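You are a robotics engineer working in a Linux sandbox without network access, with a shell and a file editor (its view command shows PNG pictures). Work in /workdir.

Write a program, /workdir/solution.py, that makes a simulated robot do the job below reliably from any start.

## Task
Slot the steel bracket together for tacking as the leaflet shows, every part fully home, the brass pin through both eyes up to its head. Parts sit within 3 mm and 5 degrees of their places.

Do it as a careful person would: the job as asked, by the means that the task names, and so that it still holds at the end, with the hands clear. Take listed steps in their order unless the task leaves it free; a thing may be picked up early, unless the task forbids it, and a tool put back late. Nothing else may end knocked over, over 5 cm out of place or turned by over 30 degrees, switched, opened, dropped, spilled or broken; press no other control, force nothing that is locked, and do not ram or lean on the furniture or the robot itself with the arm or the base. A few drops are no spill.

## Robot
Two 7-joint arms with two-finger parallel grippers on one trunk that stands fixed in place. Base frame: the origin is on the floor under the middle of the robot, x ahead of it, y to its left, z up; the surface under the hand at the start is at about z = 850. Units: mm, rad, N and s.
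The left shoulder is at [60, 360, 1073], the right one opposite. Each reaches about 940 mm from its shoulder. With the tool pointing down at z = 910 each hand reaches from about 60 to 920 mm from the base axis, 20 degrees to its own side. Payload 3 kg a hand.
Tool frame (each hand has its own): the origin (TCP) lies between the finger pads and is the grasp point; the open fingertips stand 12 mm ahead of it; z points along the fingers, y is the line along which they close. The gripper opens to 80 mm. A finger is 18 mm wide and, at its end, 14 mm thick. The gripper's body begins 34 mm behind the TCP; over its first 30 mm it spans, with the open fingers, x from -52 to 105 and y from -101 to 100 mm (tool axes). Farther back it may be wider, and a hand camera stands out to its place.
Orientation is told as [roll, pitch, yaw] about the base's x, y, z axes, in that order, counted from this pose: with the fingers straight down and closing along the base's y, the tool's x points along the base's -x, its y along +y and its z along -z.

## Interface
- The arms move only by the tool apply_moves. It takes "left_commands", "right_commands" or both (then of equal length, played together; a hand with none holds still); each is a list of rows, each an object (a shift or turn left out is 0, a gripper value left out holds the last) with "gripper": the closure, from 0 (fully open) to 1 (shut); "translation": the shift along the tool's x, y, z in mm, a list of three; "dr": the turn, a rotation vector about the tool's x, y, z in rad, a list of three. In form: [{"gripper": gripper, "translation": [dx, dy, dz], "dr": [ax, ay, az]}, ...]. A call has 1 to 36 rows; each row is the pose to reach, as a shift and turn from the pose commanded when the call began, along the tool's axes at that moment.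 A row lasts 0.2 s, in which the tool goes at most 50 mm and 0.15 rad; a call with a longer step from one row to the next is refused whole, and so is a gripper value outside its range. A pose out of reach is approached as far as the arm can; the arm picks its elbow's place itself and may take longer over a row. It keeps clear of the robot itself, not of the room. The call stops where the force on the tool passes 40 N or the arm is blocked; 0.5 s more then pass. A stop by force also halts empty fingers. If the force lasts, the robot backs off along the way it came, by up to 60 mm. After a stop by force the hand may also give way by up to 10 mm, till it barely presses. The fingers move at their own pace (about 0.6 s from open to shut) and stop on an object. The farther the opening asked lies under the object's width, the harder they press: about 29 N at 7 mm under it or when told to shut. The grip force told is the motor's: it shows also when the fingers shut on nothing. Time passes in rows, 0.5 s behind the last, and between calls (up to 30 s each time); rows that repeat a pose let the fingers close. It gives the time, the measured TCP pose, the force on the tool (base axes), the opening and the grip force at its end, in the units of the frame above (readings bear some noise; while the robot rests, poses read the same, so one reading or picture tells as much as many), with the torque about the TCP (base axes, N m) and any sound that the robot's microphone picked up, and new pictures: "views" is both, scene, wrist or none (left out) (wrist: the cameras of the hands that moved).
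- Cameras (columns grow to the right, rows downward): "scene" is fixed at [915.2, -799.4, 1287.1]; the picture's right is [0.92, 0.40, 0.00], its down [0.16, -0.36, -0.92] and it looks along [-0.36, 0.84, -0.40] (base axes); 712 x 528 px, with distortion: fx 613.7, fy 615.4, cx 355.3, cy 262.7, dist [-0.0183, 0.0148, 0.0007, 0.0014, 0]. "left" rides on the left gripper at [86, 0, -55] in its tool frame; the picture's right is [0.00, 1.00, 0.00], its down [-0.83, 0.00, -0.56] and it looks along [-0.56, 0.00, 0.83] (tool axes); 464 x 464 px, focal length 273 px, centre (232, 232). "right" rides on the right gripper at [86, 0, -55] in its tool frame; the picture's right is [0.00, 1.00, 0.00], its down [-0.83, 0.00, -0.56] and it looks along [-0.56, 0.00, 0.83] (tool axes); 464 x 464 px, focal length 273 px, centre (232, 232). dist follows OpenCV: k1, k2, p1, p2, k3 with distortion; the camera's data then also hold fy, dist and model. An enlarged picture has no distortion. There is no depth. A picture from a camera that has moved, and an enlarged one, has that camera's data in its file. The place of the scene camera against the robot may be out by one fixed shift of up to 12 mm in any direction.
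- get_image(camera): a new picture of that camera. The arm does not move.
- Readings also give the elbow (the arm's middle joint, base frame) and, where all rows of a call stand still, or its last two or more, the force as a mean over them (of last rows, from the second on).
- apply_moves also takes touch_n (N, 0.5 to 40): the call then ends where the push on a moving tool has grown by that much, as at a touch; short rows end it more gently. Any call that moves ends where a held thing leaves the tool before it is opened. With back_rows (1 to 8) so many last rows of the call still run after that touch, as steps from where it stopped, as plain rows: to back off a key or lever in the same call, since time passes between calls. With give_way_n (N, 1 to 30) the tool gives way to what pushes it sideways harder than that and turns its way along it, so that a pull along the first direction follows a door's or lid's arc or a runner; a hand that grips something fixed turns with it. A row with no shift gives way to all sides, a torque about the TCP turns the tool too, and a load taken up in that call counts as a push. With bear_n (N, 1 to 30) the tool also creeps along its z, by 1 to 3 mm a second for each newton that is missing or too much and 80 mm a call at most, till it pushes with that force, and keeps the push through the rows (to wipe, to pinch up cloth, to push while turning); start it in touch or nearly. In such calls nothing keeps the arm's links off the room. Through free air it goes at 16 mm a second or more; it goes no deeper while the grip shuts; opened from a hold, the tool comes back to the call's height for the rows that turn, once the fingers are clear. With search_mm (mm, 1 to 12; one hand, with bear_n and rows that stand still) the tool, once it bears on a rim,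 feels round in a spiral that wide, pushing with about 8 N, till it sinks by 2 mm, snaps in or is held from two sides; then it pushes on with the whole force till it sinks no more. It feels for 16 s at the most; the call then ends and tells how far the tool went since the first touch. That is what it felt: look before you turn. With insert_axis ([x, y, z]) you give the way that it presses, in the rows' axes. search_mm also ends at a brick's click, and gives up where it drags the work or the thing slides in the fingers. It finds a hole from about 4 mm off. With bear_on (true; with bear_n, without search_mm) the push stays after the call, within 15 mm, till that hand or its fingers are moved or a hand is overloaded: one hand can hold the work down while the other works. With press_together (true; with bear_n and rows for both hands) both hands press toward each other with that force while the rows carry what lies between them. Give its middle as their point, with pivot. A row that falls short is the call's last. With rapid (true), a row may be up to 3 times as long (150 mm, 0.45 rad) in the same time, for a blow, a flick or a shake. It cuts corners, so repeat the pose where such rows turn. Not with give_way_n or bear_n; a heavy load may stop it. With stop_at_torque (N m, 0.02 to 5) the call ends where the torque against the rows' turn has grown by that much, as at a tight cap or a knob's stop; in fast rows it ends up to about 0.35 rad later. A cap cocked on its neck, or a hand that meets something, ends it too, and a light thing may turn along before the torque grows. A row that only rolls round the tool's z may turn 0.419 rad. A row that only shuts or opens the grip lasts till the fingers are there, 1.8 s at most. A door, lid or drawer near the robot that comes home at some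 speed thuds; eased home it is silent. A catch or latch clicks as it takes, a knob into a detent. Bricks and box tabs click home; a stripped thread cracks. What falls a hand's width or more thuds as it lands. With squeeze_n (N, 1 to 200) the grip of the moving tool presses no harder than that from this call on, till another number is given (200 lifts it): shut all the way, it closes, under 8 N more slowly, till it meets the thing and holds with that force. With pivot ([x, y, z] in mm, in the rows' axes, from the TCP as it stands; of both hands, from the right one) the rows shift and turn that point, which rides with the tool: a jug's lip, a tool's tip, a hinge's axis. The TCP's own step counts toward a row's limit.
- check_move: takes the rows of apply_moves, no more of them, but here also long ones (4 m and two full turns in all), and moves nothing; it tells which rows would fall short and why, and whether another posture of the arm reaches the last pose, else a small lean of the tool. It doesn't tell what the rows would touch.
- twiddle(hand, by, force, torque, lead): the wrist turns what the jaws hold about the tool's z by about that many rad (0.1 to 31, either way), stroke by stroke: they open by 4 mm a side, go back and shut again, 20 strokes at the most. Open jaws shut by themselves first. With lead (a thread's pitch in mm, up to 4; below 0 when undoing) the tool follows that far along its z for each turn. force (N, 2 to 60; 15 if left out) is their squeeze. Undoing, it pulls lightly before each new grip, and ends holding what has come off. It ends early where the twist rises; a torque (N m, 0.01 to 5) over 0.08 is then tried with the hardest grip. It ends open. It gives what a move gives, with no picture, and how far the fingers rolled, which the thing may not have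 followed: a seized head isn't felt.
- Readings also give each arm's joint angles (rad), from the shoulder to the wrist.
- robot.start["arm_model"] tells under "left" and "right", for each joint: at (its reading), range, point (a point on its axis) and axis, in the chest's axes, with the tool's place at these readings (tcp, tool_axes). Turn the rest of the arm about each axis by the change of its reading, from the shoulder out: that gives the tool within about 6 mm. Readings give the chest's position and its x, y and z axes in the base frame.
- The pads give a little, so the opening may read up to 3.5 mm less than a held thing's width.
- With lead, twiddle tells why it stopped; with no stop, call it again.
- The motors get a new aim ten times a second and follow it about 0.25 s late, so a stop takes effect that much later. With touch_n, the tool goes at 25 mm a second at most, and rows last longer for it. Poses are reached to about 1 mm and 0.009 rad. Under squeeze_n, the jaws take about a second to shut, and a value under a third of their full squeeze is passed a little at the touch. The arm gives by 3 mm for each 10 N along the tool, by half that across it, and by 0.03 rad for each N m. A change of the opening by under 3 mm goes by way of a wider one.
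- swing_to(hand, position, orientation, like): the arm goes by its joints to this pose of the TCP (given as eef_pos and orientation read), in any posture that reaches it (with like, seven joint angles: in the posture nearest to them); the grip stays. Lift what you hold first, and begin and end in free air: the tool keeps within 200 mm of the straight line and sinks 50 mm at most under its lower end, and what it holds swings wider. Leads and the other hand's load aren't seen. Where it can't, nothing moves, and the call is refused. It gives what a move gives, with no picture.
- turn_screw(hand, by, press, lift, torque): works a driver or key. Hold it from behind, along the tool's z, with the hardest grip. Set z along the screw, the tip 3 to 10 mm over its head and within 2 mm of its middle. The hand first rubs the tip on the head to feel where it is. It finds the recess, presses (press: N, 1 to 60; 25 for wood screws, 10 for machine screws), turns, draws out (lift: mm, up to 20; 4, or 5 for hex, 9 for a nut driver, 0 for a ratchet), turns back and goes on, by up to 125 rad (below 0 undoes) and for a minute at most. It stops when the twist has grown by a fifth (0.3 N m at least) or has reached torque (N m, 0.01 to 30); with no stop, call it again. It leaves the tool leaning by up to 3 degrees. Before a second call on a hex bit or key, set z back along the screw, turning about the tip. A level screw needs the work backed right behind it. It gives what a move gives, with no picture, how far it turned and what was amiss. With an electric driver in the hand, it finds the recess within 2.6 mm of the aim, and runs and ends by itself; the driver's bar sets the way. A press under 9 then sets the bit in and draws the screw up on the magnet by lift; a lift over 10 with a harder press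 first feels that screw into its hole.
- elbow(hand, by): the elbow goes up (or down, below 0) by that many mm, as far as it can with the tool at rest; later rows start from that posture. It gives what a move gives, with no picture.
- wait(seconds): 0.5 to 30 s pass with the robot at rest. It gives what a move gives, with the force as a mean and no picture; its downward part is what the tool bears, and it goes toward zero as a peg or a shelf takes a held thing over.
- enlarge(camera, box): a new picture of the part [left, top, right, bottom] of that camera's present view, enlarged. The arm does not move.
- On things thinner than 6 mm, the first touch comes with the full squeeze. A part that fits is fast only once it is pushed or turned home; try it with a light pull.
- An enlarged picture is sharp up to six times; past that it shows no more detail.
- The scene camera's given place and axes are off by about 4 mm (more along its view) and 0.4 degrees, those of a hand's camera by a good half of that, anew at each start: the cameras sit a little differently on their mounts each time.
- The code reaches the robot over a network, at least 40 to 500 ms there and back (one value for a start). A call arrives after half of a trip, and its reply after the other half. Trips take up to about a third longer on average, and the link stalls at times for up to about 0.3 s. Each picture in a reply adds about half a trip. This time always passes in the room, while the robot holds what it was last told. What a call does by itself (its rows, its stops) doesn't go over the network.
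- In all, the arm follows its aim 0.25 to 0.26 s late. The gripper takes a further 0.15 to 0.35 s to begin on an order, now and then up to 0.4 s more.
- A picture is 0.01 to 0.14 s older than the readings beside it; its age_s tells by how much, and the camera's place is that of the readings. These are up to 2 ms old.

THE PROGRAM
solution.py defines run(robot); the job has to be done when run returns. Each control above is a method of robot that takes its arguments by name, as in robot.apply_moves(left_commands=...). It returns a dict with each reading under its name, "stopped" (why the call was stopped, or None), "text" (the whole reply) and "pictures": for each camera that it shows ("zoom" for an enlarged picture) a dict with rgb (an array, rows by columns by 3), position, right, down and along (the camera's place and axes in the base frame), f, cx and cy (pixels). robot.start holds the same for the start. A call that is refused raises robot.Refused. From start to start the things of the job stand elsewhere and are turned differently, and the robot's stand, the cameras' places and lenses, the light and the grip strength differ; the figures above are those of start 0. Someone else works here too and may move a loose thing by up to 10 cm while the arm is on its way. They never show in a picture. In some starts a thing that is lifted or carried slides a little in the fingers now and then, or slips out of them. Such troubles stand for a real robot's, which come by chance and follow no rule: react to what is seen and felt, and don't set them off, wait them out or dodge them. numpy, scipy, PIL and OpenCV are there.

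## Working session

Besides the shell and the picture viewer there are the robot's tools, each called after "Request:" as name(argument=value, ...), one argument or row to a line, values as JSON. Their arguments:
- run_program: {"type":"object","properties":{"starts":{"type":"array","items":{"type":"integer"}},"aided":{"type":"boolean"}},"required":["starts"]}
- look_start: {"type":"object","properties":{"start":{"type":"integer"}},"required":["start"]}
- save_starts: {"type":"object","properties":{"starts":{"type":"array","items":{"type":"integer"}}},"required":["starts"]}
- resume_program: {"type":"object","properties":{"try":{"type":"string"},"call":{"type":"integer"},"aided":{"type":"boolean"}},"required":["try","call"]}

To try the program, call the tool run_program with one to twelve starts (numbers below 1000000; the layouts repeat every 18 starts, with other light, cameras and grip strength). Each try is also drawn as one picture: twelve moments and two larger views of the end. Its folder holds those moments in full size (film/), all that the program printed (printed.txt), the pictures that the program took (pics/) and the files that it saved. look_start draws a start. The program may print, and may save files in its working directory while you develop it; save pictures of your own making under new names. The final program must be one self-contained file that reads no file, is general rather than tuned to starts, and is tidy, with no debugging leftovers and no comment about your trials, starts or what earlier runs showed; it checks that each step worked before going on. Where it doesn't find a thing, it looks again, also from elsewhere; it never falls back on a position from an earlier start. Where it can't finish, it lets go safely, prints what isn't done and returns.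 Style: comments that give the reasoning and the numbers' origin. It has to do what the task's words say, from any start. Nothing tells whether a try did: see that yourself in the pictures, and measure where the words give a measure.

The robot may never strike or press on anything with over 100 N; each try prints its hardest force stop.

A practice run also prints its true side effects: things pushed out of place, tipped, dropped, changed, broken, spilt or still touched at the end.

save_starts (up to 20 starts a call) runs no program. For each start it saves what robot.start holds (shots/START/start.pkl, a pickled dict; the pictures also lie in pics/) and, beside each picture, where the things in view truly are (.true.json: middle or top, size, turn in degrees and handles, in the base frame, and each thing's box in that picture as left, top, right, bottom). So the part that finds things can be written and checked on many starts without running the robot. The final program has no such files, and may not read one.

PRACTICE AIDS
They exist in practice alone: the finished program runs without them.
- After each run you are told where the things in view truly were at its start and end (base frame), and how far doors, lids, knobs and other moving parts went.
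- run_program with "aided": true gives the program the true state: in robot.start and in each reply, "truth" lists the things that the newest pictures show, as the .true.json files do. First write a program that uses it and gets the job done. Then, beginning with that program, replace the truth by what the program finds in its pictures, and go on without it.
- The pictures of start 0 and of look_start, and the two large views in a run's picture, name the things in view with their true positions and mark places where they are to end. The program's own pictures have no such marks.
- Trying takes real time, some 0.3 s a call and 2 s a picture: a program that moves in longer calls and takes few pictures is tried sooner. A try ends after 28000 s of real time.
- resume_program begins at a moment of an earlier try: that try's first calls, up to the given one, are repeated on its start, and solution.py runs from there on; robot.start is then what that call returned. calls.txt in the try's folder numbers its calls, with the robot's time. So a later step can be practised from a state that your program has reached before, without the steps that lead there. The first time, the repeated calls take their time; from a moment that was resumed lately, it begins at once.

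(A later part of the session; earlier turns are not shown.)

```bash
cd /workdir/dev; cat p7_bench.py
```

```text
# ---------------------------------------------------------------------------
# What is known of the bench, and moving and looking about it.
# ---------------------------------------------------------------------------
HIDDEN = 0.08       # exposure under which a picture tells nothing of a thing
# Where an idle hand waits. The right one leaves room for the left arm over the plate; the left
# one has the bench's monitor beside it.
RESTS = {"right": (280, -550), "left": (350, 378)}
PATIENCE = 2700.0   # seconds; about three times what the moves and looks of the job add up to


def in_place(part, home):
    """Whether the part sits at this pose, by a little less than the task's 3 mm and 5 degrees."""
    errors = [to_twist(inv(home @ symmetry) @ part.T) for symmetry in SYMMETRIES[part.kind]]
    counted = {"boss": [3, 4], "pin": [4, 5]}.get(part.kind, [3, 4, 5])
    return any(norm(e[:3]) < 2.6 and norm(e[counted]) < 0.075 for e in errors)


class Lost(Trouble):
    """A thing is not where it was last seen."""

    def __init__(self, thing):
        super().__init__(f"the {thing.kind} is not where it was")
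        self.thing = thing


class Bench:
    def __init__(self, robot):
        self.arms = [Arm(robot, "right"), Arm(robot, "left")]
        self.rack = self.leaflet = self.fixtures = self.plate = None
        self.parts = []         # the kit without the plate, as far as it is found
        self.clutter = None     # a chart of the table's holes and stains
        self.last_seen = []     # where the parts that are missing now were

    def mind_time(self):
        if max(arm.time for arm in self.arms) > PATIENCE:
            raise Stuck("it is taking too long")

    def things(self, *but):
        return [t for t in [self.rack, self.leaflet, self.fixtures, self.plate] + self.parts if t and t not in but]

    def bodies(self, *but):
        return [t.body for t in self.things(self.fixtures, *but)]

    def loose(self, kind=None):
        return [p for p in self.parts if p.seat is None and kind in (None, p.kind)]

    def seated(self, kind=None):
        return [p for p in self.parts if p.seat is not None and kind in (None, p.kind)]

    def free_seats(self, kind):
        return [seat for seat in SEATS[kind] if not any(p.seat is seat for p in self.seated(kind))]

    def riders(self, carrier):
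        """The parts that go along with the plate or with the rack."""
        if carrier is self.plate:
            return self.seated()
        return [p for p in self.loose() if self.to_rack(point_of(p.middle)) < 0
                and all(p is not arm.part for arm in self.arms)]

    def carry(self, carrier, T):
        for part in self.riders(carrier):
            part.T = T @ inv(carrier.T) @ part.T
        carrier.T = T

    def to_tall_things(self, points):
        """How far points of the table are before the fixtures and before the leaflet."""
        leaflet = stance_of(self.leaflet.T)
        return np.minimum(self.to_fixtures(points), -((points - leaflet[0]) / leaflet[1]).imag)

    def to_fixtures(self, points):
        bench = stance_of(self.fixtures.T)
        return FIXTURES_X - ((points - bench[0]) / bench[1]).real

    def to_edge(self, points):
        bench = stance_of(self.fixtures.T)
        local = (points - bench[0]) / bench[1]
        return np.minimum(local.real - EDGE_X, local.imag - EDGE_Y)

    def to_rack(self, points):
        return outside(stance_of(self.rack.T), points, RACK_HALF)

    def clearance(self, points):
        return np.min([self.to_rack(points), self.to_tall_things(points), self.to_edge(points)], axis=0)

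    # -- moving --------------------------------------------------------------
    def overhead(self, arm, T):
        """T, raised till the hand and its load are 20 mm above everything in the kit."""
        top = max([t.points[:, 2].max() for t in self.parts if t is not arm.part] + [TABLE_Z + 40])
        points = hand_points(FULL_GAP)
        if arm.part:
            points = np.vstack([points, apply(arm.grip, arm.part.edges)])
        return raised(T, max(0.0, top + 20 - apply(T, points)[:, 2].min()))

    def route(self, arm, T):
        """Waypoints up, across and down to T, round the leaflet if need be."""
        start, end = self.overhead(arm, arm.aim), self.overhead(arm, T)

        def nearer(pose):
            return shift(*-130 * level(arm.bearing(pose[:3, 3]))) @ raised(pose, 30)
        routes = [[], [nearer(start)], [nearer(end)], [nearer(start), nearer(end)]]
        room = Room(self.things(arm.part))
        best = (-np.inf, [])
        for route in routes:
            poses = arm.path([start] + route + [end], 60)
            poses = [arm.drawn_in(p) for p in poses if p[2, 3] > min(start[2, 3], end[2, 3]) - 1]
            best = max(best, (min(room(arm, p, arm.gap) for p in poses), route), key=lambda r: r[0])
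            if best[0] > 12:
                break
        return [start] * bool(start[2, 3] > arm.aim[2, 3] + 1) + best[1] + [end] * bool(end[2, 3] > T[2, 3] + 1) + [T]

    def follow(self, arm, route, **options):
        """Moves along route(). Many long moves can wind the arm up; then it is unwound and tries again."""
        stopped = arm.move(*route(), **options)
        if stopped and arm.wound_up():
            self.unwind(arm)
            stopped = arm.move(*route(), **options)
        self.expect(arm, stopped)

    def unwind(self, arm):
        note("UNWIND", arm.side, arm.joints, arm.pose[:3, 3])
        arm.move(arm.drawn_in(raised(arm.aim, max(0.0, TABLE_Z + 300 - arm.aim[2, 3]))), step=20)   # as far as it can
        self.expect(arm, None)
        if self.overhead(arm, arm.pose)[2, 3] > arm.pose[2, 3] + 10:
            raise Trouble(f"the {arm.side} arm cannot rise")
        arm.swing_back()

    def travel(self, arm, T, **options):
        for other in self.arms:
            if other is not arm and not other.part:
                self.stand_by(other)
        self.follow(arm, lambda: self.route(arm, T), **options)

    def expect(self, arm, stopped):
        """Checks after a move that the hand got there and still has its load."""
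        if arm.part and arm.gap < arm.width - 4.5:
            part, arm.part = arm.part, None
            note("DROPPED", part.kind, arm.pose[:3, 3], arm.lag, stopped)
            part.T = shift(*-arm.lag) @ part.T      # a slip is reported that much later
            # It has fallen straight back, or into its seat, or else to the table under the hand.
            T = min([part.origin] + [self.plate.T @ seat for seat in self.free_seats(part.kind)],
                    key=lambda T: norm(T[:2, 3] - part.place[:2]))
            part.T = T if norm(T[:2, 3] - part.place[:2]) < 30 else raised(part.T, TABLE_Z - part.points[:, 2].min())
            arm.set_gap(min(arm.width + 10, FULL_GAP))
            raise Lost(part)
        if stopped:
            raise Trouble(f"the {arm.side} arm did not get there ({stopped})")

    def stand_by(self, arm):
        """Takes the arm up and to its own side, out of the other's way."""
        rest = tool_down(*RESTS[arm.side], TABLE_Z + 300, 0)

        def route():
            above = arm.drawn_in(raised(arm.aim, max(0.0, TABLE_Z + 210 - arm.aim[2, 3])))
            return self.overhead(arm, arm.aim), above, rest
        if norm(arm.pose[:3, 3] - rest[:3, 3]) > 30:
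            self.follow(arm, route)

    # -- looking -------------------------------------------------------------
    def viewpoint(self, arm, point, twist, distance, leans=(0, 0.15, 0.3, 0.45, 0.6), lowest=0.0):
        """A free pose that faces the point, the hand turned by twist from the arm's line."""
        bearing, room = arm.bearing(point), Room(self.things(arm.part))
        for further, lean in itertools.product((0, 50, 100, 150), leans):
            T = arm.facing(point, distance + further, bearing + twist, lean * level(bearing))
            if (T[2, 3] >= lowest and np.allclose(self.overhead(arm, T), T) and arm.reaches(T)
                    and room(arm, T, FULL_GAP) >= ROOMY):
                return T
        return None

    def look(self, arm, T, points=None):
        self.travel(arm, T, rest=3, gap=None if arm.part else FULL_GAP)
        return arm.picture(points)

    def close_looks(self, thing, count, margin=25):
        """Enlarged pictures from the sides that show most of the thing."""
        options, others = [], self.bodies(thing)
        for arm, twist in itertools.product(self.arms, np.arange(-2, 5) * 0.75):
            T = self.viewpoint(arm, thing.middle, np.sign(arm.mid_twist) * twist, 170)
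            if T is not None:
                seen = exposure([arm.view(T)], *thing.body, others) / np.sqrt(norm(T[:3, 3] - thing.middle))
                options.append((seen * (1 if arm.calibrated else 0.5), arm, twist, T))
        pictures = []
        while options and len(pictures) < count:
            _, arm, twist, T = max(options, key=lambda option: option[0])
            options = [option for option in options if option[1] is arm and abs(option[2] - twist) > 1]
            self.calibrate(arm)
            pictures.append(self.look(arm, T, widened(thing.points, margin)))
        if not pictures:
            raise Trouble(f"no camera gets near the {thing.kind}")
        return pictures

    def calibrate(self, arm):
        """Finds the camera's true seat by looking at the plate with the hand turned all round."""
        if arm.calibrated:
            return
        pictures, sign = [], np.sign(arm.mid_twist)
        for twist, distance in ((-1.4, 230), (0, 400), (0, 220), (1.5, 230), (3.0, 230)):
            T = self.viewpoint(arm, self.plate.place, sign * twist, distance)
            if T is not None:
                pictures.append(self.look(arm, T, self.plate.points))
        solved = solve_mount(pictures, self.plate.T, self.bodies(self.plate))
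        note("mount", arm.side, len(pictures), solved and to_twist(solved[0]))
        if solved is None:
            raise Lost(self.plate)
        arm.mount[:], arm.calibrated = solved[0], True
        self.carry(self.plate, solved[1])

    def sight(self, pictures, thing, slide=7.0, spin=0.08):
        """Measures a resting thing anew, near where it was; None if the pictures do not show it."""
        others = self.bodies(thing)
        seen = exposure(pictures, *thing.body, others)
        if seen < (2 * HIDDEN if thing is self.plate else HIDDEN):
            note("hidden", thing.kind, seen)
            return None
        round_ = thing.kind == "boss" and abs(thing.T[2, 2]) > 0.8
        spans = in_plane(thing.T, UP, slide, 0 if round_ else spin)
        # From one picture, height and pitch are known better beforehand than they can be seen.
        if thing in (self.plate, self.rack):
            slack = (1, 1, 1, 1e-4, 1e-4, 1e-4)
        elif thing.kind in RAIL_LENGTH and thing.T[2, 2] > 0.8:     # it may lean in its slot
            slack = (1, 1, 0.03, 0.03, 1e-4, 1e-4)
        else:
            slack = (0.03, 0.03, 0.03, 0.002, 0.002, 0.002)
        # It is taken to have stayed unless it fits clearly better elsewhere.
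        T = refine(pictures, *thing.body, others, np.maximum(spans / 7, slack))
        quality = support(pictures, thing.shape, T, others)
        moved = fit(pictures, *thing.body, others, spans, slack)
        if moved[1] > quality + 0.03:
            T, quality = moved
        note("sight", thing.kind, to_twist(inv(thing.T) @ T), quality, "exposure", seen)
        if quality < (FAINT if thing is self.rack else FOUND):
            raise Lost(thing)
        if thing in (self.plate, self.rack):
            self.carry(thing, raised(T, thing.T[2, 3] - T[2, 3]))
        else:
            thing.T = T
        return T

    def sight_load(self, arm, pictures):
        """Measures how the part lies in the fingers: it may have slid between the pads."""
        part, T = arm.part, arm.pose @ arm.grip
        others, across = self.bodies(part), arm.pose[:3, 1]
        if exposure(pictures, *part.body, others) < HIDDEN:
            note("load hidden", exposure(pictures, *part.body, others))
            return
        # A sheet is seen edge on, so only its corners tell where it is between the pads. Each
        # further freedom is therefore granted only if the corners then fit clearly better.
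        plane = in_plane(T, across, 1, 0)
        slack = np.where(in_plane(T, across, 1, 1) > 0, [0.25] * 3 + [0.002] * 3, [0.5] * 3 + [0.004] * 3)
        found = refine(pictures, part.shape, T, others, slack)
        best = support(pictures, part.shape, found, others, plane)
        for spans, lead in ((plane * (7, 7, 0, 0, 0, 0), 0.05), (plane * 7, 0.12)):
            other = fit(pictures, part.shape, T, others, spans, slack)[0]
            quality = support(pictures, part.shape, other, others, plane)
            if quality > best + lead:
                found, best = other, quality
        note("load", part.kind, to_twist(inv(T) @ found), best)
        part.T, arm.grip = found, inv(arm.pose) @ found

    # -- finding -------------------------------------------------------------
    def sweep(self, round_):
        """Pictures of the whole table, from above all that stands on it; each round from other places."""
        aside, twist = 70 * np.exp(2.4j * round_) * (round_ > 0), 0.5 * np.sin(2.4 * round_)
        pictures = []
        for k, spot in ((1, 750 + 100j), (0, 560), (0, 620 - 300j), (0, 800 - 150j)):
            arm, spot = self.arms[k], spot + aside
            T = self.viewpoint(arm, np.array([spot.real, spot.imag, TABLE_Z]), twist, 420,
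                               (-0.3, -0.15, 0, 0.15), TABLE_Z + 290)
            if T is not None:
                pictures.append(self.look(arm, T))
        return pictures

    def find_rack(self, pictures):
        spans = (8, 8, 0, 0, 0, 0.04)
        guesses = scan(pictures, SHAPES["rack"][0], TABLE_Z + BOARD, 2)
        shape = joined([t.body for t in [self.rack] + self.riders(self.rack)]) if self.rack else SHAPES["kit"]
        T, quality = best_fit(pictures, shape, [T @ half for T in guesses for half in HALF_TURNS], [], spans)
        note("rack", T[:2, 3], heading(T), quality)
        if quality < FAINT:
            raise Trouble("the rack is not to be seen")
        T[2, 3] = TABLE_Z + BOARD
        if self.rack:
            return self.carry(self.rack, T)
        # The leaflet stands behind the rack's far end.
        others = [(shape, T)]
        guess = search(pictures, SHAPES["leaflet"], T @ shift(190, 210, -BOARD), others, (90, 45, 0, 0, 0, 0.12), 4)[0]
        leaflet, quality = fit(pictures, SHAPES["leaflet"], guess, others, spans)
        note("leaflet", to_twist(inv(T) @ leaflet), quality)
        if quality < FAINT:
            raise Trouble("the leaflet is not to be seen")
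        self.rack, self.leaflet, self.fixtures = Thing("rack", T), Thing("leaflet", leaflet), Thing("fixtures", T)
        self.parts = [Thing(kind, T @ slot) for kind, slot in RACKED]

    def find_plate(self, pictures):
        shape = joined([t.body for t in [self.plate] + self.seated()]) if self.plate else SHAPES["plate"]
        guesses = [T for T in scan(pictures, SHAPES["plate"][0], TABLE_Z + SLAB, 5)
                   if self.clearance(point_of(T[:2, 3])) > 30][:3] + [t.T for t in [self.plate] if t]
        others = self.bodies(self.plate, *self.seated())
        T, quality = best_fit(pictures, shape, guesses, others, (8, 8, 0, 0, 0, 0.04))
        note("plate", T is not None and T[:2, 3], quality)
        if quality < FOUND + 0.1:
            raise Trouble("the foot plate is not to be seen")
        self.plate = self.plate or Thing("plate", T)
        before, merits = self.plate.T, []
        # It looks the same after half a turn. The lesser turn is taken, unless its odd parts show otherwise.
        odd = [part for part in self.seated() if self.free_seats(part.kind)]
        for half in HALF_TURNS:
            self.carry(self.plate, flat(*T[:2, 3], TABLE_Z + SLAB, heading(T)) @ half)
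            seen = sum(best_fit(pictures, p.shape, [p.T], self.bodies(p), (3, 3, 0, 0, 0, 0))[1] for p in odd)
            lead = 1 if norm(T[:3, 3] - before[:3, 3]) < 15 else 0.05
            merits.append((seen + lead * before[:3, 0] @ self.plate.T[:3, 0], self.plate.T))
        self.carry(self.plate, max(merits, key=lambda merit: merit[0])[1])

    def missing(self):
        return [kind for kind, count in COUNT.items() for _ in range(count - sum(p.kind == kind for p in self.parts))]

    def suspects(self, pictures, kind):
        """Cells of the chart where a missing part of this kind may be, the likeliest first."""
        cells = CHART[..., 0] + 1j * CHART[..., 1]
        beside_leaflet = np.abs(apply(inv(self.leaflet.T), chart_points(0))[..., 0]) > 210
        likely = 1.0 * (self.to_edge(cells) > -10) * (self.to_tall_things(cells) > np.where(beside_leaflet, -100, 8))
        if self.last_seen:      # nothing falls, rolls or is moved much over 100 mm
            likely *= np.exp(-np.min([np.abs(cells - place) for place in self.last_seen], axis=0) / 100)
        if kind == "pin":       # on the table, the rack's board, its rails or the deck
            brass = np.max([brass_at(pictures, chart_points(TABLE_Z + z)) for z in (9, 21, 33, 75)], axis=0)
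            return list(peaks(cv2.GaussianBlur(brass ** 2, (0, 0), 3) * np.minimum(4 * likely, 1), 60, 4))
        knot, bright = knots(pictures, self.bodies(), TABLE_Z + (20 if kind == "boss" else 10))
        prism = SHAPES[kind][0]
        if kind == "boss":      # one that stands shows a ring, 21 mm above what it stands on
            raised_floor = np.minimum(outside(stance_of(self.plate.T), cells), self.to_rack(cells)) < 8
            ring = np.maximum(*(likeness(pictures, prism, TABLE_Z + z)[0] * where
                                for z, where in ((21, 1), (30, raised_floor))))
            return list(peaks((2 * knot + ring) * bright * likely, 22, 12))
        # A flat part shows its outline, on the table, on the rack's board or on its rails.
        face = prism.moved(shift(*-prism.middle) @ inv(prism.frame))
        yaws = np.linspace(0, 2 * PI, int(norm(prism.half[:2])), endpoint=False)
        outline = np.max([likeness(pictures, face, TABLE_Z + z, yaws).max(0) for z in (6, 17, 30)], axis=0)
        return list(peaks(outline * np.minimum(4 * likely, 1), 35, 4)) + list(peaks(knot * bright * likely, 35, 4))

    def find_stray(self, pictures, kind):
        """Looks closely at each suspect, till no part of this kind is missing."""
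        small = kind == "boss"
        for cell in self.suspects(pictures, kind):
            if kind not in self.missing():
                return
            if any(p.shape[0].distance(p.T, np.r_[CHART[cell], p.middle[2]][None], 12)[0] < (12 if small else 0)
                   for p in self.loose()):
                continue
            dummy = Thing("boss", shift(*CHART[cell], relief(self.bodies(), CHART[cell] - 8, 16).max() + TAB))
            self.mind_time()
            try:
                close = self.close_looks(dummy, *((2, 25) if small else (3, 70)))
            except Trouble:     # what is out of the arms' reach is none of the kit
                note("stray out of reach", CHART[cell])
                continue
            T, quality = recognise(close, kind, dummy.place, heading(self.rack.T), self.bodies())
            note("stray", CHART[cell], len(close), kind, T[:3, 3], T[:3, 2], quality)
            if quality >= {"boss": FOUND + 0.07, "pin": FOUND}.get(kind, SURE):
                self.parts.append(Thing(kind, T))

    def examine(self, part):
        """Looks for the part near its pose from three sides, and notes whether it is in a seat or is missing."""
        pictures, others = self.close_looks(part, 3, 25 if part.kind == "boss" else 45), self.bodies(part)
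        spans = (9, 9, 9, 0, 0, 0)
        if part.kind == "pin" and part.place[2] > TABLE_Z + 60:     # it may have slid in the eyes
            spans = (18, 2, 2, 0, 0, 0)
        elif part.kind in RAIL_LENGTH and self.to_rack(point_of(part.place)) < 0:      # or along its rails
            spans = (42, 6, 9, 0, 0, 0)
        T = search(pictures, part.shape, part.T, others, spans, 1.5)[0]
        T, quality = fit(pictures, part.shape, T, others, (2, 2, 2, 0.06, 0.06, 0.06), (1, 1, 1, 0.05, 0.05, 0.05))
        note("examined", part.kind, len(pictures), T[:3, 3], T[:3, 2], quality)
        if quality < SURE + 0.15:
            fallen = recognise(pictures, part.kind, part.middle, heading(self.rack.T), others)
            note("  or fallen", fallen[0][:3, 3], fallen[0][:3, 2], fallen[1])
            if fallen[1] > quality + 0.03:
                T, quality = fallen
        part.seat = None
        if quality < (FOUND if part.kind in ("boss", "pin") else SURE):
            self.last_seen.append(point_of(part.middle))
            return self.parts.remove(part)
        part.T = T
        for seat in self.free_seats(part.kind):
            if in_place(part, self.plate.T @ seat):
                part.seat = seat

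    def survey(self, doubtful=()):
        """Finds the rack and the plate, looks again at the doubtful parts, and finds those that are missing."""
        for round_ in range(3):
            pictures = self.sweep(round_)
            try:
                self.find_rack(pictures)
                before = self.plate and self.plate.T
                self.find_plate(pictures)
                self.calibrate(self.arms[0])
                self.sight([p for p in pictures if p.mount is self.arms[0].mount], self.rack, 8, 0.03)
                self.clutter = knots(pictures, self.bodies(), TABLE_Z)[0]
                if before is not None and norm(before - self.plate.T) > 15:
                    # A boss may have gone along with the plate, or have been pushed by it.
                    self.last_seen += [point_of(boss.place) for boss in self.loose("boss")]
                    self.parts = [p for p in self.parts if p not in self.loose("boss")]
                for part in doubtful:
                    if part in self.parts:
                        self.examine(part)
                # Bosses come first, since another part may have come to rest on one.
                for kind in sorted(set(self.missing()), key=lambda kind: (kind != "boss", kind)):
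                    self.find_stray(pictures, kind)
                if self.missing():
                    raise Trouble(f"a {self.missing()[0]} is not to be seen")
                return self.last_seen.clear()
            except Trouble as trouble:
                note("survey:", trouble)
                reason = str(trouble)
        raise Stuck(reason)
```

```bash
cd /workdir/dev; sed -n 1,330p p8_job.py
```

```text
# ---------------------------------------------------------------------------
# The job.
# ---------------------------------------------------------------------------
# Where a part waits for its last measurement, in its seat's frame: about 8 mm short of the
# first touch. A gusset's back meets the outer rib, so it comes down 4 mm farther out.
WAITING = {"web": (0, 0, 16), "rib": (0, 0, 58), "gusset": (4, 0, 18), "boss": (0, 0, 16),
           "deck": (0, 0, 17), "lug": (0, 0, 16), "pin": (-56, 0, 0)}
SETBACKS = 7        # allowed for each part


class Job(Bench):
    margin = 0.0    # asked of the plate's place on top of the usual, once that has proved too tight

    # -- taking and leaving --------------------------------------------------
    def grasp(self, thing, plan):
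        arm = plan.arm
        self.calibrate(arm)
        thing.T = plan.turned
        self.travel(arm, self.overhead(arm, thing.T @ inv(plan.grip)), gap=opening(plan.width), rest=3)
        self.sight([arm.picture(widened(thing.points, 12))], thing)
        take = thing.T @ inv(plan.grip)
        stopped = arm.move(self.overhead(arm, just_before(take)), just_before(take), take, step=8, touch_n=6, rest=1)
        if stopped and arm.pose[2, 3] > take[2, 3] + 2:
            note("touched on the way down", to_twist(inv(take) @ arm.pose), arm.force)
            raise Lost(thing)
        arm.set_gap(0)
        note("gripped", thing.kind, arm.gap, to_twist(inv(take) @ arm.pose), arm.force)
        # The pads give, so the gap may read up to 3.5 mm under the part's width.
        if not -4 < arm.gap - plan.width < 2.5:
            arm.set_gap(opening(plan.width))
            raise Lost(thing)
        arm.hold(thing, plan)
        thing.origin = thing.T

    def pick(self, thing, plan):
        arm = plan.arm
        self.grasp(thing, plan)
        clear = arm.aim
        if thing.kind == "pin" and any(norm(lug.middle - thing.middle) < 35 for lug in self.seated("lug")):
            clear = thing.T @ shift(-50) @ inv(thing.T) @ arm.aim    # it is caught in an eye
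            self.expect(arm, arm.move(clear, step=4, touch_n=10))
        self.expect(arm, arm.move(self.overhead(arm, clear), step=15))

    def release(self, arm):
        arm.part = None
        arm.set_gap(min(arm.width + 10, FULL_GAP))
        self.expect(arm, arm.move(raised(arm.aim, 25), self.overhead(arm, raised(arm.aim, 50)), step=15, rest=3))

    def set_down(self, arm, goal, resting):
        """Lowers the load to the goal till it touches; it will then lie as `resting`."""
        part = arm.part
        self.travel(arm, raised(goal, 20) @ inv(arm.grip), rest=3)
        self.sight_load(arm, [arm.picture(widened(part.points, 15))])
        if part.kind in RAIL_LENGTH and goal[2, 2] > 0.8:     # it has to find the gap between its rails
            self.lower(arm, goal, 0, 22)
        else:
            put = goal @ inv(arm.grip)
            arm.move(raised(put, 10), raised(put, -9), step=2.5, touch_n=3)
            self.expect(arm, None)
        note("set down", part.kind, to_twist(inv(goal) @ part.T))
        self.release(arm)
        part.T = resting
        self.sight([arm.picture(widened(part.points, 15))], part, 10, 0.15)

    # -- putting in ----------------------------------------------------------
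    def home(self, kind, seat, pictures):
        """The seat's pose as these pictures show it. Lugs and pin follow the deck, which has play."""
        T = self.sight(pictures, self.plate)
        if kind in ("lug", "pin"):
            deck = self.seated("deck")[0]
            seen = self.sight(pictures, deck, 2.5 if T is not None else 7, 0.02)
            if T is None or seen is not None:
                yaw = heading(self.plate.T) + wrap(heading(deck.T) - heading(self.plate.T), PI)
                T = flat(*deck.place, yaw) @ inv(deck.seat)
        return (self.plate.T if T is None else T) @ seat

    def measure(self, arm, seat):
        """The seat and the load in pictures from one pose, so that the camera's errors cancel."""
        pictures = [arm.picture(), arm.picture(widened(arm.part.points, 10))]
        self.sight_load(arm, pictures[1:])
        return self.home(arm.part.kind, seat, pictures[:1])

    def approach(self, arm, seat):
        """Goes above the seat, by way of a look past the load if that hides the plate from there."""
        def above():
            return self.overhead(arm, self.plate.T @ seat @ shift(*WAITING[arm.part.kind]) @ inv(arm.grip))

        def shown(T):
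            return exposure([arm.view(T)], *self.plate.body, self.bodies(self.plate, arm.part))
        if shown(above()) < 2.5 * HIDDEN:
            room = Room(self.things(arm.part))
            poses = [self.overhead(arm, raised(above() @ shift(x, y), 20)) for x in (0, -50) for y in (-80, 80)]
            poses = [T for T in poses if arm.reaches(T) and room(arm, T, arm.gap) > 15]
            if poses:
                self.sight([self.look(arm, max(poses, key=shown))], self.plate)
        self.travel(arm, above(), rest=3)

    def insert(self, arm, seat, turned):
        """Brings the load home in the seat, turned as given (both in the plate's frame), and lets go."""
        part = arm.part
        out, _, height = WAITING[part.kind]
        self.approach(arm, turned)
        home = self.measure(arm, turned)
        for _ in range(2):
            T = home @ shift(out, 0, height) @ inv(arm.grip)
            self.expect(arm, arm.move(raised(T, max(0.0, arm.aim[2, 3] - T[2, 3])), T, step=8, touch_n=6, rest=3))
            home = self.measure(arm, turned)
            if self.slide_pin(arm, home) if part.kind == "pin" else self.lower(arm, home, out, height):
                return self.leave(arm, seat, home)
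            back = home[:3, :3] @ [out, 0, height] - (part.place - home[:3, 3])
            self.expect(arm, arm.move(shift(*back * ((1, 1, 0) if part.kind == "pin" else UP)) @ arm.aim, step=8))
        raise Trouble(f"the {part.kind} does not go home")

    def lower(self, arm, home, out, height):
        """Lowers the load into its slots, feeling round if it meets their rim. True if it is down."""
        def tool(x, z):
            return home @ shift(x, 0, z) @ inv(arm.grip)

        def left():
            self.expect(arm, None)
            return arm.part.place[2] - home[2, 3]
        arm.move(tool(out, height - 4), tool(out / 10, height - 6), tool(0, -9), step=2.5, touch_n=7)
        note("touch", left(), to_twist(inv(home) @ arm.part.T), arm.force, bool(arm.reply["stopped"]))
        if left() > 2.5:
            arm.play([arm.aim] * 2, bear_n=14, search_mm=3, insert_axis=(-arm.aim[2, :3]).tolist())
            note("search", to_twist(inv(home) @ arm.part.T), arm.force, str(arm.reply["stopped"])[25:90])
        # On the rim it would stand 6 mm or more too high.
        return left() < 3.5

    def slide_pin(self, arm, home):
        """Slides the pin along its axis, less hard than would push the bracket away. True if it is in."""
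        arm.move(home @ inv(arm.grip), step=2.5, touch_n=6, rest=2)
        self.expect(arm, None)
        note("pin", to_twist(inv(home) @ arm.part.T), arm.force, bool(arm.reply["stopped"]))
        return norm(arm.part.place - home[:3, 3]) < 3

    def nudge_pin(self, arm, pin, seat):
        """Looks at the pin from the side, and pushes its head on to the lug. Returns the seat's pose.

        The shut fingers push and do not grip, since a gripped pin would drag the lugs over.
        """
        tool = shift(z=5) @ turn(*to_twist(inv(arm.grip))[3:])
        tips = apply(tool, hand_points(0))
        tool = shift(-PIN_HEAD - tips[np.abs(tips[:, 2]) < 7, 0].max()) @ tool
        for beyond in (0.5, 1.2, 1.9, None):
            pictures = self.close_looks(pin, 2)
            home = self.home("pin", seat, pictures)
            self.sight(pictures, pin, 7, 0.03)
            short = -apply(inv(home), pin.place)[0]
            note("pin short", short)
            # At 9 mm short, its point is out of the far eye.
            if beyond is None or not 1.2 < short < 9:
                return home
            behind = home @ shift(-short - 6) @ tool
            self.travel(arm, self.overhead(arm, behind), gap=0)
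            self.expect(arm, arm.move(behind, step=8, touch_n=6, rest=2))
            arm.move(home @ shift(beyond) @ tool, step=1.5, touch_n=4, rest=2)
            pin.T = home
            self.expect(arm, arm.move(behind, self.overhead(arm, behind), step=15))

    def leave(self, arm, seat, home):
        """Lets go of a part that feels home, and checks by eye that it is."""
        part = arm.part
        dragged = (part.place - home[:3, 3]) * [1, 1, 0]
        if norm(dragged) > 3:   # the feeling round has taken the plate along
            self.carry(self.plate, shift(*dragged) @ self.plate.T)
        turned = min((seat @ symmetry for symmetry in SYMMETRIES[part.kind]),
                     key=lambda T: norm(inv(self.plate.T @ T)[:3, :3] @ part.T[:3, :3] - np.eye(3)))
        part.T, arm.part = self.plate.T @ turned, None
        try:
            self.release(arm)
            if part.kind == "pin":
                home = self.nudge_pin(arm, part, turned)
            else:
                part.T = home = self.home(part.kind, turned, [arm.picture()])
                if self.sight([arm.picture(widened(part.points, 10))], part, 4, 0.03) is None:
                    self.sight(self.close_looks(part, 1), part, 4, 0.03)
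        except Lost:
            raise Lost(part)
        note("seated", part.kind, to_twist(inv(home) @ part.T))
        if not in_place(part, home):
            raise Lost(part)
        part.seat = seat
        if part.kind != "deck":
            part.T = home

    # -- making room ---------------------------------------------------------
    def shortfall(self, stances):
        """How far the plate is from where an upright hand gets both each loose part and its seat."""
        # Hand and wrist stand out some 130 mm from the plate's middle, whichever way they are turned.
        worst = 130 - self.to_tall_things(stances[..., 0])
        if self.loose("gusset"):    # at the outer ribs and the gussets, the hand's body reaches to these corners
            corners = [x * point.real + y * point.imag * 1j for point in (145 + 32j, 105 + 101j)
                       for x in (-1, 1) for y in (-1, 1)]
            worst = np.maximum(worst, 12 - self.to_fixtures(placed(stances, corners)).min(-1))
        for part in self.loose():
            seats = placed(stances, [point_of(seat[:2, 3]) for seat in SEATS[part.kind]])
            far = np.array([np.abs(seats - point_of(arm.shoulder)) for arm in self.arms])
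            if part.kind == "boss":     # these two can be laid down on the way, and so change hands
                far = far.min(0).max(-1)
            elif part.kind == "pin":
                far = far.max(-1).min(0) + 50
            else:
                to_part = np.array([arm.distance(part.place) for arm in self.arms])
                far = far[to_part <= max(EASY_REACH, to_part.min())].max(-1).min(0)
            worst = np.maximum(worst, far - EASY_REACH)
        return worst + self.margin

    def plan_leg(self, leg):
        """The arm and the angles of towing_pose that suit this leg best, or None."""
        way = self.plate.T[:3, :2] @ [leg[1].real, leg[1].imag]
        # A hook's roll lifts the other finger 7 mm clear.
        choices = ((np.arange(-5, 6) * 0.2, [0.52], (PI, 0), (-0.085, 0.085)) if leg[2]
                   else ([0], (0.1, 0.3, 0.5), (PI, 0), [0]))
        options = []
        for arm, angles in itertools.product(self.arms, itertools.product(*choices)):
            T = towing_pose(self.plate.T, leg, *angles)
            poses = [raised(T, 60)] + [shift(*(s * way)) @ T for s in (0, 0.33, 0.67, 1)]
            if arm.reaches(*poses):
                # With the forearm in line with the tool the wrist has to spin to keep the pose.
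                cost = abs(angles[0]) + angles[1] + 0.4 * (angles[2] == 0) + 0.3 * (not arm.calibrated) + 5 * max(
                    0, *(arm.posture(p)[1] @ p[:3, 2] - 0.8 for p in poses))
                options.append((cost, arm, angles, poses))
        now = stance_of(self.plate.T)
        room = Room(self.things(self.plate, *(b for b in self.loose("boss") if outside(now, point_of(b.place)) < 25)),
                    table=False)
        for _, arm, angles, poses in sorted(options, key=lambda option: option[0]):
            if all(room(arm, p, FULL_GAP) > 6 for p in poses):
                return arm, angles
        return None

    def plan_tow(self):
        """The first leg with its arm and angles, and the plate's whole track; None if it may or must stay."""
        now = stance_of(self.plate.T)
        least = self.clearance(placed(now, PLATE_RIM)).min()
        if self.seated("boss") or (self.shortfall(now) < 0 and least > 10):
            return None
        planned = functools.lru_cache(lambda k: self.plan_leg(LEGS[k]))
        bosses = np.array([point_of(boss.place) for boss in self.loose("boss")])
        tracks, chosen = now[None, None], np.zeros((1, 0), int)
        # A beam search: every leg is tried on the 200 best tracks so far.
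        for _ in range(8):
            n, k = np.indices((len(tracks), len(LEGS))).reshape(2, -1)
            (middle, spin), (points, ways, hooks) = tracks[n, -1].T, LEGS[k].T
            points, slack = middle + spin * points, 0.8 * hooks.real
            # The hand leans against the way, and gains up to 110 mm of reach if that is outward.
            out = np.array([points - point_of(arm.shoulder) for arm in self.arms])
            askew = np.maximum(np.abs(np.angle(-spin * ways / out)) - slack, 0)
            fine = (np.abs(out) < EASY_REACH + 110 * np.cos(askew)).any(0)
            fine &= (hooks != 0) | (self.to_rack(points) > 45)
            if chosen.size:
                fine &= np.isin(chosen[n, 0], [first for first in np.unique(chosen[:, 0]) if planned(first)])
            n, k = n[fine], k[fine]
            legs = towed(tracks[n, -1], LEGS[k])
            room = self.clearance(placed(legs, PLATE_RIM)).min(-1)
            fine = room.min(1) > min(20, least - 2)
            tracks, chosen = np.concatenate([tracks[n], legs], axis=1)[fine], np.c_[chosen[n], k][fine]
            lack = np.maximum(self.shortfall(tracks[:, -1]) + 15, 30 - room[fine, -1])
            in_the_way = (outside(tracks[:, :, None], bosses).min(1) < 30).sum(1)
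            order = np.argsort(np.maximum(lack, -20) + 100 * in_the_way + 10 * LEGS[chosen, 2].real.sum(1))
            for i in order[lack[order] < 0]:
                if planned(chosen[i, 0]):
                    return (LEGS[chosen[i, 0]], *planned(chosen[i, 0])), tracks[i]
            cells = np.round(tracks[order, -1] * [1 / 15, 4])
            keep = order[np.sort(np.unique(cells, axis=0, return_index=True)[1])[:200]]
            tracks, chosen = tracks[keep], chosen[keep]
        return None

    def tow(self, leg, arm, angles):
        """Slides the plate along one leg."""
        self.calibrate(arm)
        note("hook", arm.side, np.round(leg), np.array(angles))
        self.travel(arm, self.overhead(arm, towing_pose(self.plate.T, leg, *angles)), gap=FULL_GAP, rest=3)
        self.sight([arm.picture()], self.plate)
        T, before = towing_pose(self.plate.T, leg, *angles), stance_of(self.plate.T)
        # The plate slides under 5 to 8 N; about twice that keeps a hook in its hole.
        options = dict(bear_n=13, insert_axis=(-T[2, :3]).tolist()) if leg[2] else {}
        self.expect(arm, arm.move(self.overhead(arm, T), raised(T, 4 if leg[2] else 0), step=8, touch_n=6))
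        if leg[2]:
            arm.play([arm.aim] * 6, **options)
            if T[2, 3] - arm.pose[2, 3] < 3:    # a corner of the fingertip is on the rim
                note("rim", T[2, 3] - arm.pose[2, 3])
                arm.play([arm.aim] * 2, search_mm=4, **options)
        note("hooked", T[2, 3] - arm.pose[2, 3], arm.force)
        start, idle = point_of(arm.pose[:2, 3]), 0 if leg[2] else 7
        way = before[1] * leg[1] * (1 + idle / abs(leg[1]))
        # The plate's edge lifts a rake by some 2 mm, so that is aimed at the table once it bears.
        low = raised(arm.aim, 0 if leg[2] else TABLE_Z + 0.5 - apply(arm.pose, hand_points(FULL_GAP))[:, 2].min())
        arm.move(*(shift(s * way.real, s * way.imag) @ low for s in (12 / abs(way), 1)), step=5, **options)
        note("towed", T[2, 3] - arm.pose[2, 3], arm.force, arm.reply["stopped"])
        share = max(0, abs(point_of(arm.pose[:2, 3]) - start) - idle) / abs(leg[1])
        self.carry(self.plate, pose_of(towed(before, leg * [1, share, 1])[-1], TABLE_Z + SLAB))
        self.expect(arm, arm.move(raised(arm.aim, 15), self.overhead(arm, raised(arm.aim, 80)), step=20, rest=3))
        try:
            self.sight([arm.picture()], self.plate, 20, 0.2)
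        except Lost:    # the fingers slipped on the way
            note("tow slipped")
            T = self.viewpoint(arm, self.plate.place, 0, 350)
            self.find_plate([arm.picture() if T is None else self.look(arm, T)])

    def free_spots(self, part, track, margin):
        """Spots of the table for the part, this far from other things and the plate's track; the best first."""
        spots = CHART[::5, ::5, 0] + 1j * CHART[::5, ::5, 1]
        free = (self.clearance(spots) > margin) & (outside(track[:, None, None], spots).min(0) > margin + 12)
        for other in self.loose():
            free &= np.abs(spots - point_of(other.middle)) > (40 if other is part else margin + 25)
        # It is best where an upright hand can take it on to the plate, and not on one of the table's holes.
        onward = np.min([np.maximum(np.abs(spots - point_of(arm.shoulder)), abs(track[-1, 0] - point_of(arm.shoulder)))
                         for arm in self.arms], axis=0)
        awkward = np.maximum(onward + 25 - EASY_REACH, 115 - self.to_tall_things(spots))
        clutter = np.where(self.clutter > 0, self.clutter, 0.03)
        clutter = cv2.dilate(clutter, np.ones((15, 15)))[::5, ::5]
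        cost = np.abs(spots - point_of(part.place)) + 30 * np.maximum(awkward, 0) + 3000 * clutter
        found = []
        for spot in spots[free][np.argsort(cost[free])]:
            if all(abs(spot - other) > 50 for other in found):
                found.append(spot)
                yield np.array([spot.real, spot.imag, TABLE_Z])

    def park(self, boss, track):
        """Stands the boss upright on the table, clear of the plate's track."""
        def stand(thing, spot):
            # It would tip at 0.6 rad, so one that lay on its side may be let go 0.25 aslant.
            goals = [shift(*spot) @ turn(z=yaw) @ shift(z=8 * abs(tilt)) @ turn(y=tilt) @ shift(z=TAB)
                     for yaw in np.arange(24) * PI / 12 for tilt in ([0] if thing.T[2, 2] > 0.8 else [-0.25, 0.25])]
            return plan_transfer(self.arms, thing, goals, self.things(boss))
        for spot in itertools.islice(self.free_spots(boss, track, 32), 6):
            plan = stand(boss, spot)
            if plan:
                note("park", plan.arm.side, plan.cost, spot, lean_of(plan.turned @ inv(plan.grip)))
```

```bash
cd /workdir/dev; sed -n 330,620p p8_job.py
```

```text
                note("park", plan.arm.side, plan.cost, spot, lean_of(plan.turned @ inv(plan.grip)))
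                self.pick(boss, plan)
                return self.set_down(plan.arm, plan.goal, shift(*spot + TAB * UP))
        # With no room for a leaning hand, it is first laid in the open, its top toward the arm.
        for spot in itertools.islice(self.free_spots(boss, track, 50), 6):
            bearing = min(self.arms, key=lambda arm: arm.distance(spot)).bearing(spot)
            for off in (0, 0.7, -0.7):
                lying = flat(*spot + 12 * UP, bearing + off) @ turn(y=-PI / 2)
                plan = stand(Thing("boss", lying), spot) and plan_transfer(
                    self.arms, boss, [lying @ symmetry for symmetry in SYMMETRIES["boss"]], self.things(boss),
                    HOLDS["boss"] + BOSS_BY_ITS_ENDS)
                if plan:
                    note("park lying", plan.arm.side, plan.cost, spot, plan.width)
                    self.pick(boss, plan)
                    return self.set_down(plan.arm, plan.goal, lying)
        raise Trouble("there is no way to move a boss aside")

    def make_room(self):
        """Gets the plate within reach, and the bosses off it and out of its way."""
        for _ in range(14):
            leg, track = self.plan_tow() or (None, stance_of(self.plate.T)[None])
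            # A boss is 12 mm in radius; the fingers that take it need some 15 more.
            bosses = [b for b in self.loose("boss") if outside(track, point_of(b.place)).min() < (25 if leg else 16)]
            if bosses:
                self.park(min(bosses, key=lambda b: min(arm.distance(b.place) for arm in self.arms)), track)
            elif leg:
                self.tow(*leg)
            else:
                return
        raise Trouble("the plate could not be brought within reach")

    def relay_pin(self, pin, goals):
        """The leaflet leaves no room to take the pin by its head, so it first goes onto empty rails."""
        best = None
        for (_, slot), half in itertools.product(RACKED[:5], HALF_TURNS):
            # On the rails' edges the head's axis lies 22 mm above the board, the point 5 mm lower.
            goal = self.rack.T @ shift(*slot[:2, 3], 22) @ half @ shift(-13.5)
            resting = Thing("pin", goal @ shift(z=-0.3) @ turn(y=0.11))
            onward = plan_transfer(self.arms, resting, goals, self.things(pin))
            first = onward and plan_transfer(self.arms, pin, [goal], self.things(pin), PIN_BY_ITS_ENDS)
            if first and (best is None or first.cost + onward.cost < best[0]):
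                best = (first.cost + onward.cost, first, resting.T)
        if best is None:
            raise Trouble("no hand gets at the pin")
        _, plan, resting = best
        self.pick(pin, plan)
        self.set_down(plan.arm, plan.goal, resting)

    # -- picking up what has fallen ------------------------------------------
    def empty_rails(self, part):
        """Upright poses for a sheet between rails that are long enough, free and within reach."""
        slots = [self.rack.T @ shift(*slot[:2, 3], TAB * (part.kind != "rib")) @ half for kind, slot in RACKED
                 for half in HALF_TURNS if RAIL_LENGTH.get(kind, 0) > 0.8 * RAIL_LENGTH[part.kind]]
        return [T for T in slots if self.arms[0].distance(T[:3, 3]) < EASY_REACH - 20 and all(
            part.shape[0].distance(T, other.points, 10).min() > 8 for other in self.loose() if other is not part)]

    def hand_over(self, first, second):
        """Passes the load of the first plan's arm to that of the second."""
        giver, taker, part = first.arm, second.arm, first.arm.part
        symmetry = inv(first.goal) @ second.turned
        self.travel(giver, first.goal @ inv(giver.grip), rest=3)
        self.travel(taker, part.T @ symmetry @ inv(second.grip) @ shift(z=-90), gap=opening(SHEET), rest=3)
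        self.expect(taker, taker.move(taker.aim @ shift(z=45), step=15, touch_n=6, rest=3))
        pictures = [arm.picture(widened(part.points, 15)) for arm in self.arms]
        hands = [(fingers(round(arm.gap)) + HAND, arm.pose) for arm in self.arms]
        T, quality = settle(pictures, *part.body, hands)
        note("held out", to_twist(inv(part.T) @ T), quality)
        if quality > FOUND:
            part.T, giver.grip = T, inv(giver.pose) @ T
        turned = part.T @ symmetry
        self.expect(taker, taker.move(turned @ inv(second.grip), step=8, touch_n=6, rest=2))
        taker.set_gap(0)
        note("handed over", taker.gap, taker.force)
        if not SHEET - 4 < taker.gap < SHEET + 2.5:
            taker.set_gap(opening(SHEET))
            raise Trouble(f"the {part.kind} could not be passed to the other hand")
        giver.part, part.T = None, turned
        taker.hold(part, second)
        part.origin = second.goal
        giver.set_gap(min(giver.width + 12, FULL_GAP))
        self.expect(giver, giver.move(giver.aim @ shift(z=-90), step=15))

    def slides(self, part):
        """Level ways along which a fallen part can slide, each with its pose at the end. Those that
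        leave it the most room come first."""
        prism, laid = part.shape[0], levelled(part)
        corner = part.middle[:2] - 200
        heights = relief(self.bodies(part), corner, 400)

        def under(points, chart=heights):
            u, v = np.round(points[..., :2] - corner).astype(int).T
            return chart[v, u].T
        face = part.middle + np.mgrid[-66:67:3, -66:67:3, 0:1].reshape(3, -1).T
        face = face[prism.distance(laid, face, 1) < 0]
        rim, outward = apply(part.T, prism.edges[:, :3]), prism.edges[:, 9:12] @ part.T[:3, :3].T
        found = []
        for length, k in itertools.product((14, 22, 32, 46, 70, 96), range(24)):
            way = length * level(heading(self.rack.T) + k * PI / 12)
            # No edge that goes ahead may run into anything, and its middle has to end up supported.
            ahead = rim[outward @ way > 0.2 * length]
            path = ahead + np.linspace(3 / length, 1, length // 2)[:, None, None] * way
            floor = under(face + way)
            borne = cv2.convexHull((face[floor > floor.max() - 1, :2] - part.middle[:2]).astype(np.float32))
            if ((under(path) < np.maximum(ahead[:, 2], under(ahead)) + 2.5).all()
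                    and self.to_edge(point_of(part.middle + way)) > 40
                    and cv2.pointPolygonTest(borne, (0, 0), True) > 4):
                free = cv2.distanceTransform((heights < floor.max() + 1).astype(np.uint8), cv2.DIST_L2, 3)
                found.append((0.1 * length - min(under(face + way, free).min(), 30), way,
                              shift(*way[:2], floor.max() + prism.half[2] - part.middle[2]) @ laid))
        return [slide[1:] for slide in sorted(found, key=lambda slide: slide[0])]

    def plan_push(self, part):
        """The arm, the shut hand's first pose, the way and the part's last pose for a push after which
        the fingers have room to take it. Failing that, the first push that can be made at all, or None."""
        room, with_part, fallback = Room(self.things(part)), Room(self.things()), None
        for way, goal in self.slides(part):
            options = [(with_part.strain(arm, T, 0) + 10 * lean_of(T), arm, T)
                       for T in pushing_poses(part, unit(way)) for arm in self.arms]
            for cost, arm, T in sorted(options, key=lambda option: option[0]):
                poses = [shift(*s * way) @ T for s in np.linspace(0.2, 1, 5)]
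                if cost < np.inf and arm.reaches(*poses) and all(room(arm, pose, 0) > 1 for pose in poses):
                    if any(plan_lifts(self.arms, Thing(part.kind, shift(*-6 * unit(way)) @ goal), room)):
                        return arm, T, way, goal
                    fallback = fallback or (arm, T, way, goal)
                    break
        return fallback

    def push(self, part):
        """Slides a fallen part off what it leans on or lies against."""
        plan = self.plan_push(part)
        if plan is None:
            raise Trouble(f"no hand gets at a fallen {part.kind}")
        arm, T, way, goal = plan
        note("PUSH", part.kind, arm.side, way, lean_of(T))
        self.calibrate(arm)
        self.travel(arm, self.overhead(arm, T), gap=0, rest=2)
        self.expect(arm, arm.move(raised(T, 12), T, step=5, touch_n=4, rest=2))
        # A sheet slides under 3 N, the rack under some 20.
        arm.move(shift(*way) @ T, step=4, touch_n=10, rest=2)
        gone = (arm.pose[:3, 3] - T[:3, 3]) @ unit(way) / norm(way)
        note("pushed", gone, arm.force)
        part.T = goal if gone > 0.5 else part.T
        back = shift(*-3 * unit(way)) @ arm.aim
        self.expect(arm, arm.move(back, self.overhead(arm, raised(back, 30)), step=15))
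        self.examine(part)

    def lay_out(self, part):
        """Lays a fallen part flat in the open, for a plain hold. Where no hold gets it, it is pushed."""
        prism, laid, room = part.shape[0], shift(*-part.middle) @ levelled(part), Room(self.things(part))

        def ease(T):
            lifts = plan_lifts(self.arms, Thing(part.kind, T), room, PLAIN_HOLDS)
            return min((plan.cost for plan in itertools.islice(lifts, 4)), default=np.inf)
        spots = self.free_spots(part, stance_of(self.plate.T)[None], norm(prism.half) + 35)
        for spot in itertools.islice(spots, 3 * any(plan_lifts(self.arms, part, room))):
            poses = sorted((flat(*spot + prism.half[2] * UP, k * PI / 6) @ laid for k in range(12)), key=ease)[:4]
            # Fingertips that stand out beyond the part meet the table first.
            goals = [raised(T, h) @ half for h in (0, 7) for T in poses for half in SYMMETRIES[part.kind]]
            plan = plan_transfer(self.arms, part, goals, self.things(part), FALLEN_HOLDS[part.kind])
            if plan:
                note("LAYOUT", part.kind, plan.arm.side, plan.cost, plan.width, spot)
                self.pick(part, plan)
                return self.set_down(plan.arm, plan.goal, raised(plan.goal, poses[0][2, 3] - plan.goal[2, 3]))
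        return self.push(part)

    def stand_up(self, part):
        """Brings a fallen sheet upright into empty rails, or at least a step nearer to that."""
        goals, obstacles = self.empty_rails(part), self.things(part)
        plan = plan_transfer(self.arms, part, goals, obstacles, FALLEN_HOLDS[part.kind])
        plans = [plan] if plan else goals and plan_handover(
            self.arms, part, goals, obstacles, apply(self.rack.T, [0, -120, 170]))
        if not plans:
            return self.lay_out(part)
        note("STAND UP", part.kind, [(p.arm.side, round(p.cost), p.width) for p in plans])
        self.calibrate(plans[-1].arm)
        self.pick(part, plans[0])
        if len(plans) > 1:
            self.hand_over(*plans)
        self.set_down(plans[-1].arm, plans[-1].goal, plans[-1].goal)

    # -- the leaflet, step by step -------------------------------------------
    def install(self, kind):
        """Puts in one part of this kind, or does what has to come before that."""
        # What has fallen on to the plate would be in the way of the others.
        parts = [part for part in self.loose(kind) if kind != "boss"
                 and outside(stance_of(self.plate.T), point_of(part.points.T)).min() < 10]
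        if not parts:
            self.make_room()
            parts = self.loose(kind)
        seats = [(seat, seat @ symmetry) for seat in self.free_seats(kind) for symmetry in SYMMETRIES[kind]]
        goals = [self.plate.T @ turned for _, turned in seats]
        plans = [(plan_transfer(self.arms, part, goals, self.things(part)), part) for part in parts]
        plans = [(plan, part) for plan, part in plans if plan]
        if not plans:
            return self.prepare(parts, goals)
        plan, part = min(plans, key=lambda option: option[0].cost)
        note("PLAN", kind, plan.arm.side, plan.cost, lean_of(plan.goal @ inv(plan.grip)))
        self.pick(part, plan)
        return self.insert(plan.arm, *next(seat for seat, goal in zip(seats, goals) if goal is plan.goal))

    def prepare(self, parts, goals):
        """None of these parts can go straight to a goal, so one of them or the plate is moved first."""
        kind = parts[0].kind
        if kind == "pin":
            return self.relay_pin(parts[0], goals)
        if kind == "boss":
            return self.park(parts[0], stance_of(self.plate.T)[None])
        for part in parts + self.loose():
            to_slot = min(norm(part.place - (self.rack.T @ slot)[:3, 3]) for _, slot in RACKED)
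            racked = part.T[2, 2] > 0.97 and to_slot < 12
            if not racked and part.kind in RAIL_LENGTH:
                return self.stand_up(part)
            if not racked and part.kind == "deck":
                return self.lay_out(part)
        self.margin = 15 - (self.shortfall(stance_of(self.plate.T)) - self.margin)
        if not self.plan_tow():
            raise Trouble(f"no hand can bring a {kind} to its seat")
        return None

    def recover(self, trouble):
        """Empties the hands, then finds out how things stand."""
        for arm in self.arms:
            if arm.wound_up():
                self.unwind(arm)
            if arm.part:
                self.set_down(arm, arm.part.origin, arm.part.origin)
        doubtful = [trouble.thing] if isinstance(trouble, Lost) else []
        # A sheet that falls over sweeps a boss along.
        self.survey([boss for part in doubtful if part.kind in RAIL_LENGTH for boss in self.loose("boss")
                     if norm(boss.place - part.place) < 100] + doubtful)

    def inspect(self):
        """A last look at the parts that nothing holds down; the others were seen as they were covered."""
        for part in self.seated("gusset") + self.seated("boss"):
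            pictures = self.close_looks(part, 1, 40)
            self.sight(pictures, self.plate)
            self.sight(pictures, part, 4, 0.03)
            note("inspected", part.kind, to_twist(inv(self.plate.T @ part.seat) @ part.T)[:3])
            if not in_place(part, self.plate.T @ part.seat):
                raise Lost(part)

    def to_do(self):
        return [kind for kind, count in COUNT.items() for _ in range(count - len(self.seated(kind)))]

    def assemble(self):
        """Works through the leaflet. After a setback it takes stock, and goes on from how things stand."""
        setbacks, trouble, inspected = collections.Counter(), None, False
        while trouble or self.to_do() or not inspected:
            self.mind_time()
            try:
                if trouble or self.missing():
                    self.recover(trouble)
                    trouble = None
                elif self.to_do():
                    self.install(self.to_do()[0])
                else:
                    inspected = True
                    self.inspect()
            except Trouble as new:
                note("SETBACK", new)
                trouble, step = new, len(self.to_do())
                setbacks[step] += 1
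                if setbacks[step] > SETBACKS:
                    raise Stuck(str(new))

    def retire(self, arm):
        """Puts a load down, where it came from or else right under the hand, and takes the arm away."""
        with contextlib.suppress(Trouble):
            if arm.part:
                self.set_down(arm, arm.part.origin, arm.part.origin)
        with contextlib.suppress(Trouble):
            if arm.part:
                arm.move(raised(arm.aim, TABLE_Z - arm.part.points[:, 2].min()), step=5, touch_n=4)
                self.release(arm)
            self.stand_by(arm)


def run(robot):
    job = Job(robot)
    try:
        job.assemble()
        print("The bracket is together, ready for tacking.")
    except Exception as reason:     # whatever went wrong, the hands have to let go safely
        print(f"Stopped: {reason}. Not done: {', '.join(job.to_do()) or 'the last check'}.")
    for arm in job.arms:
        job.retire(arm)
```

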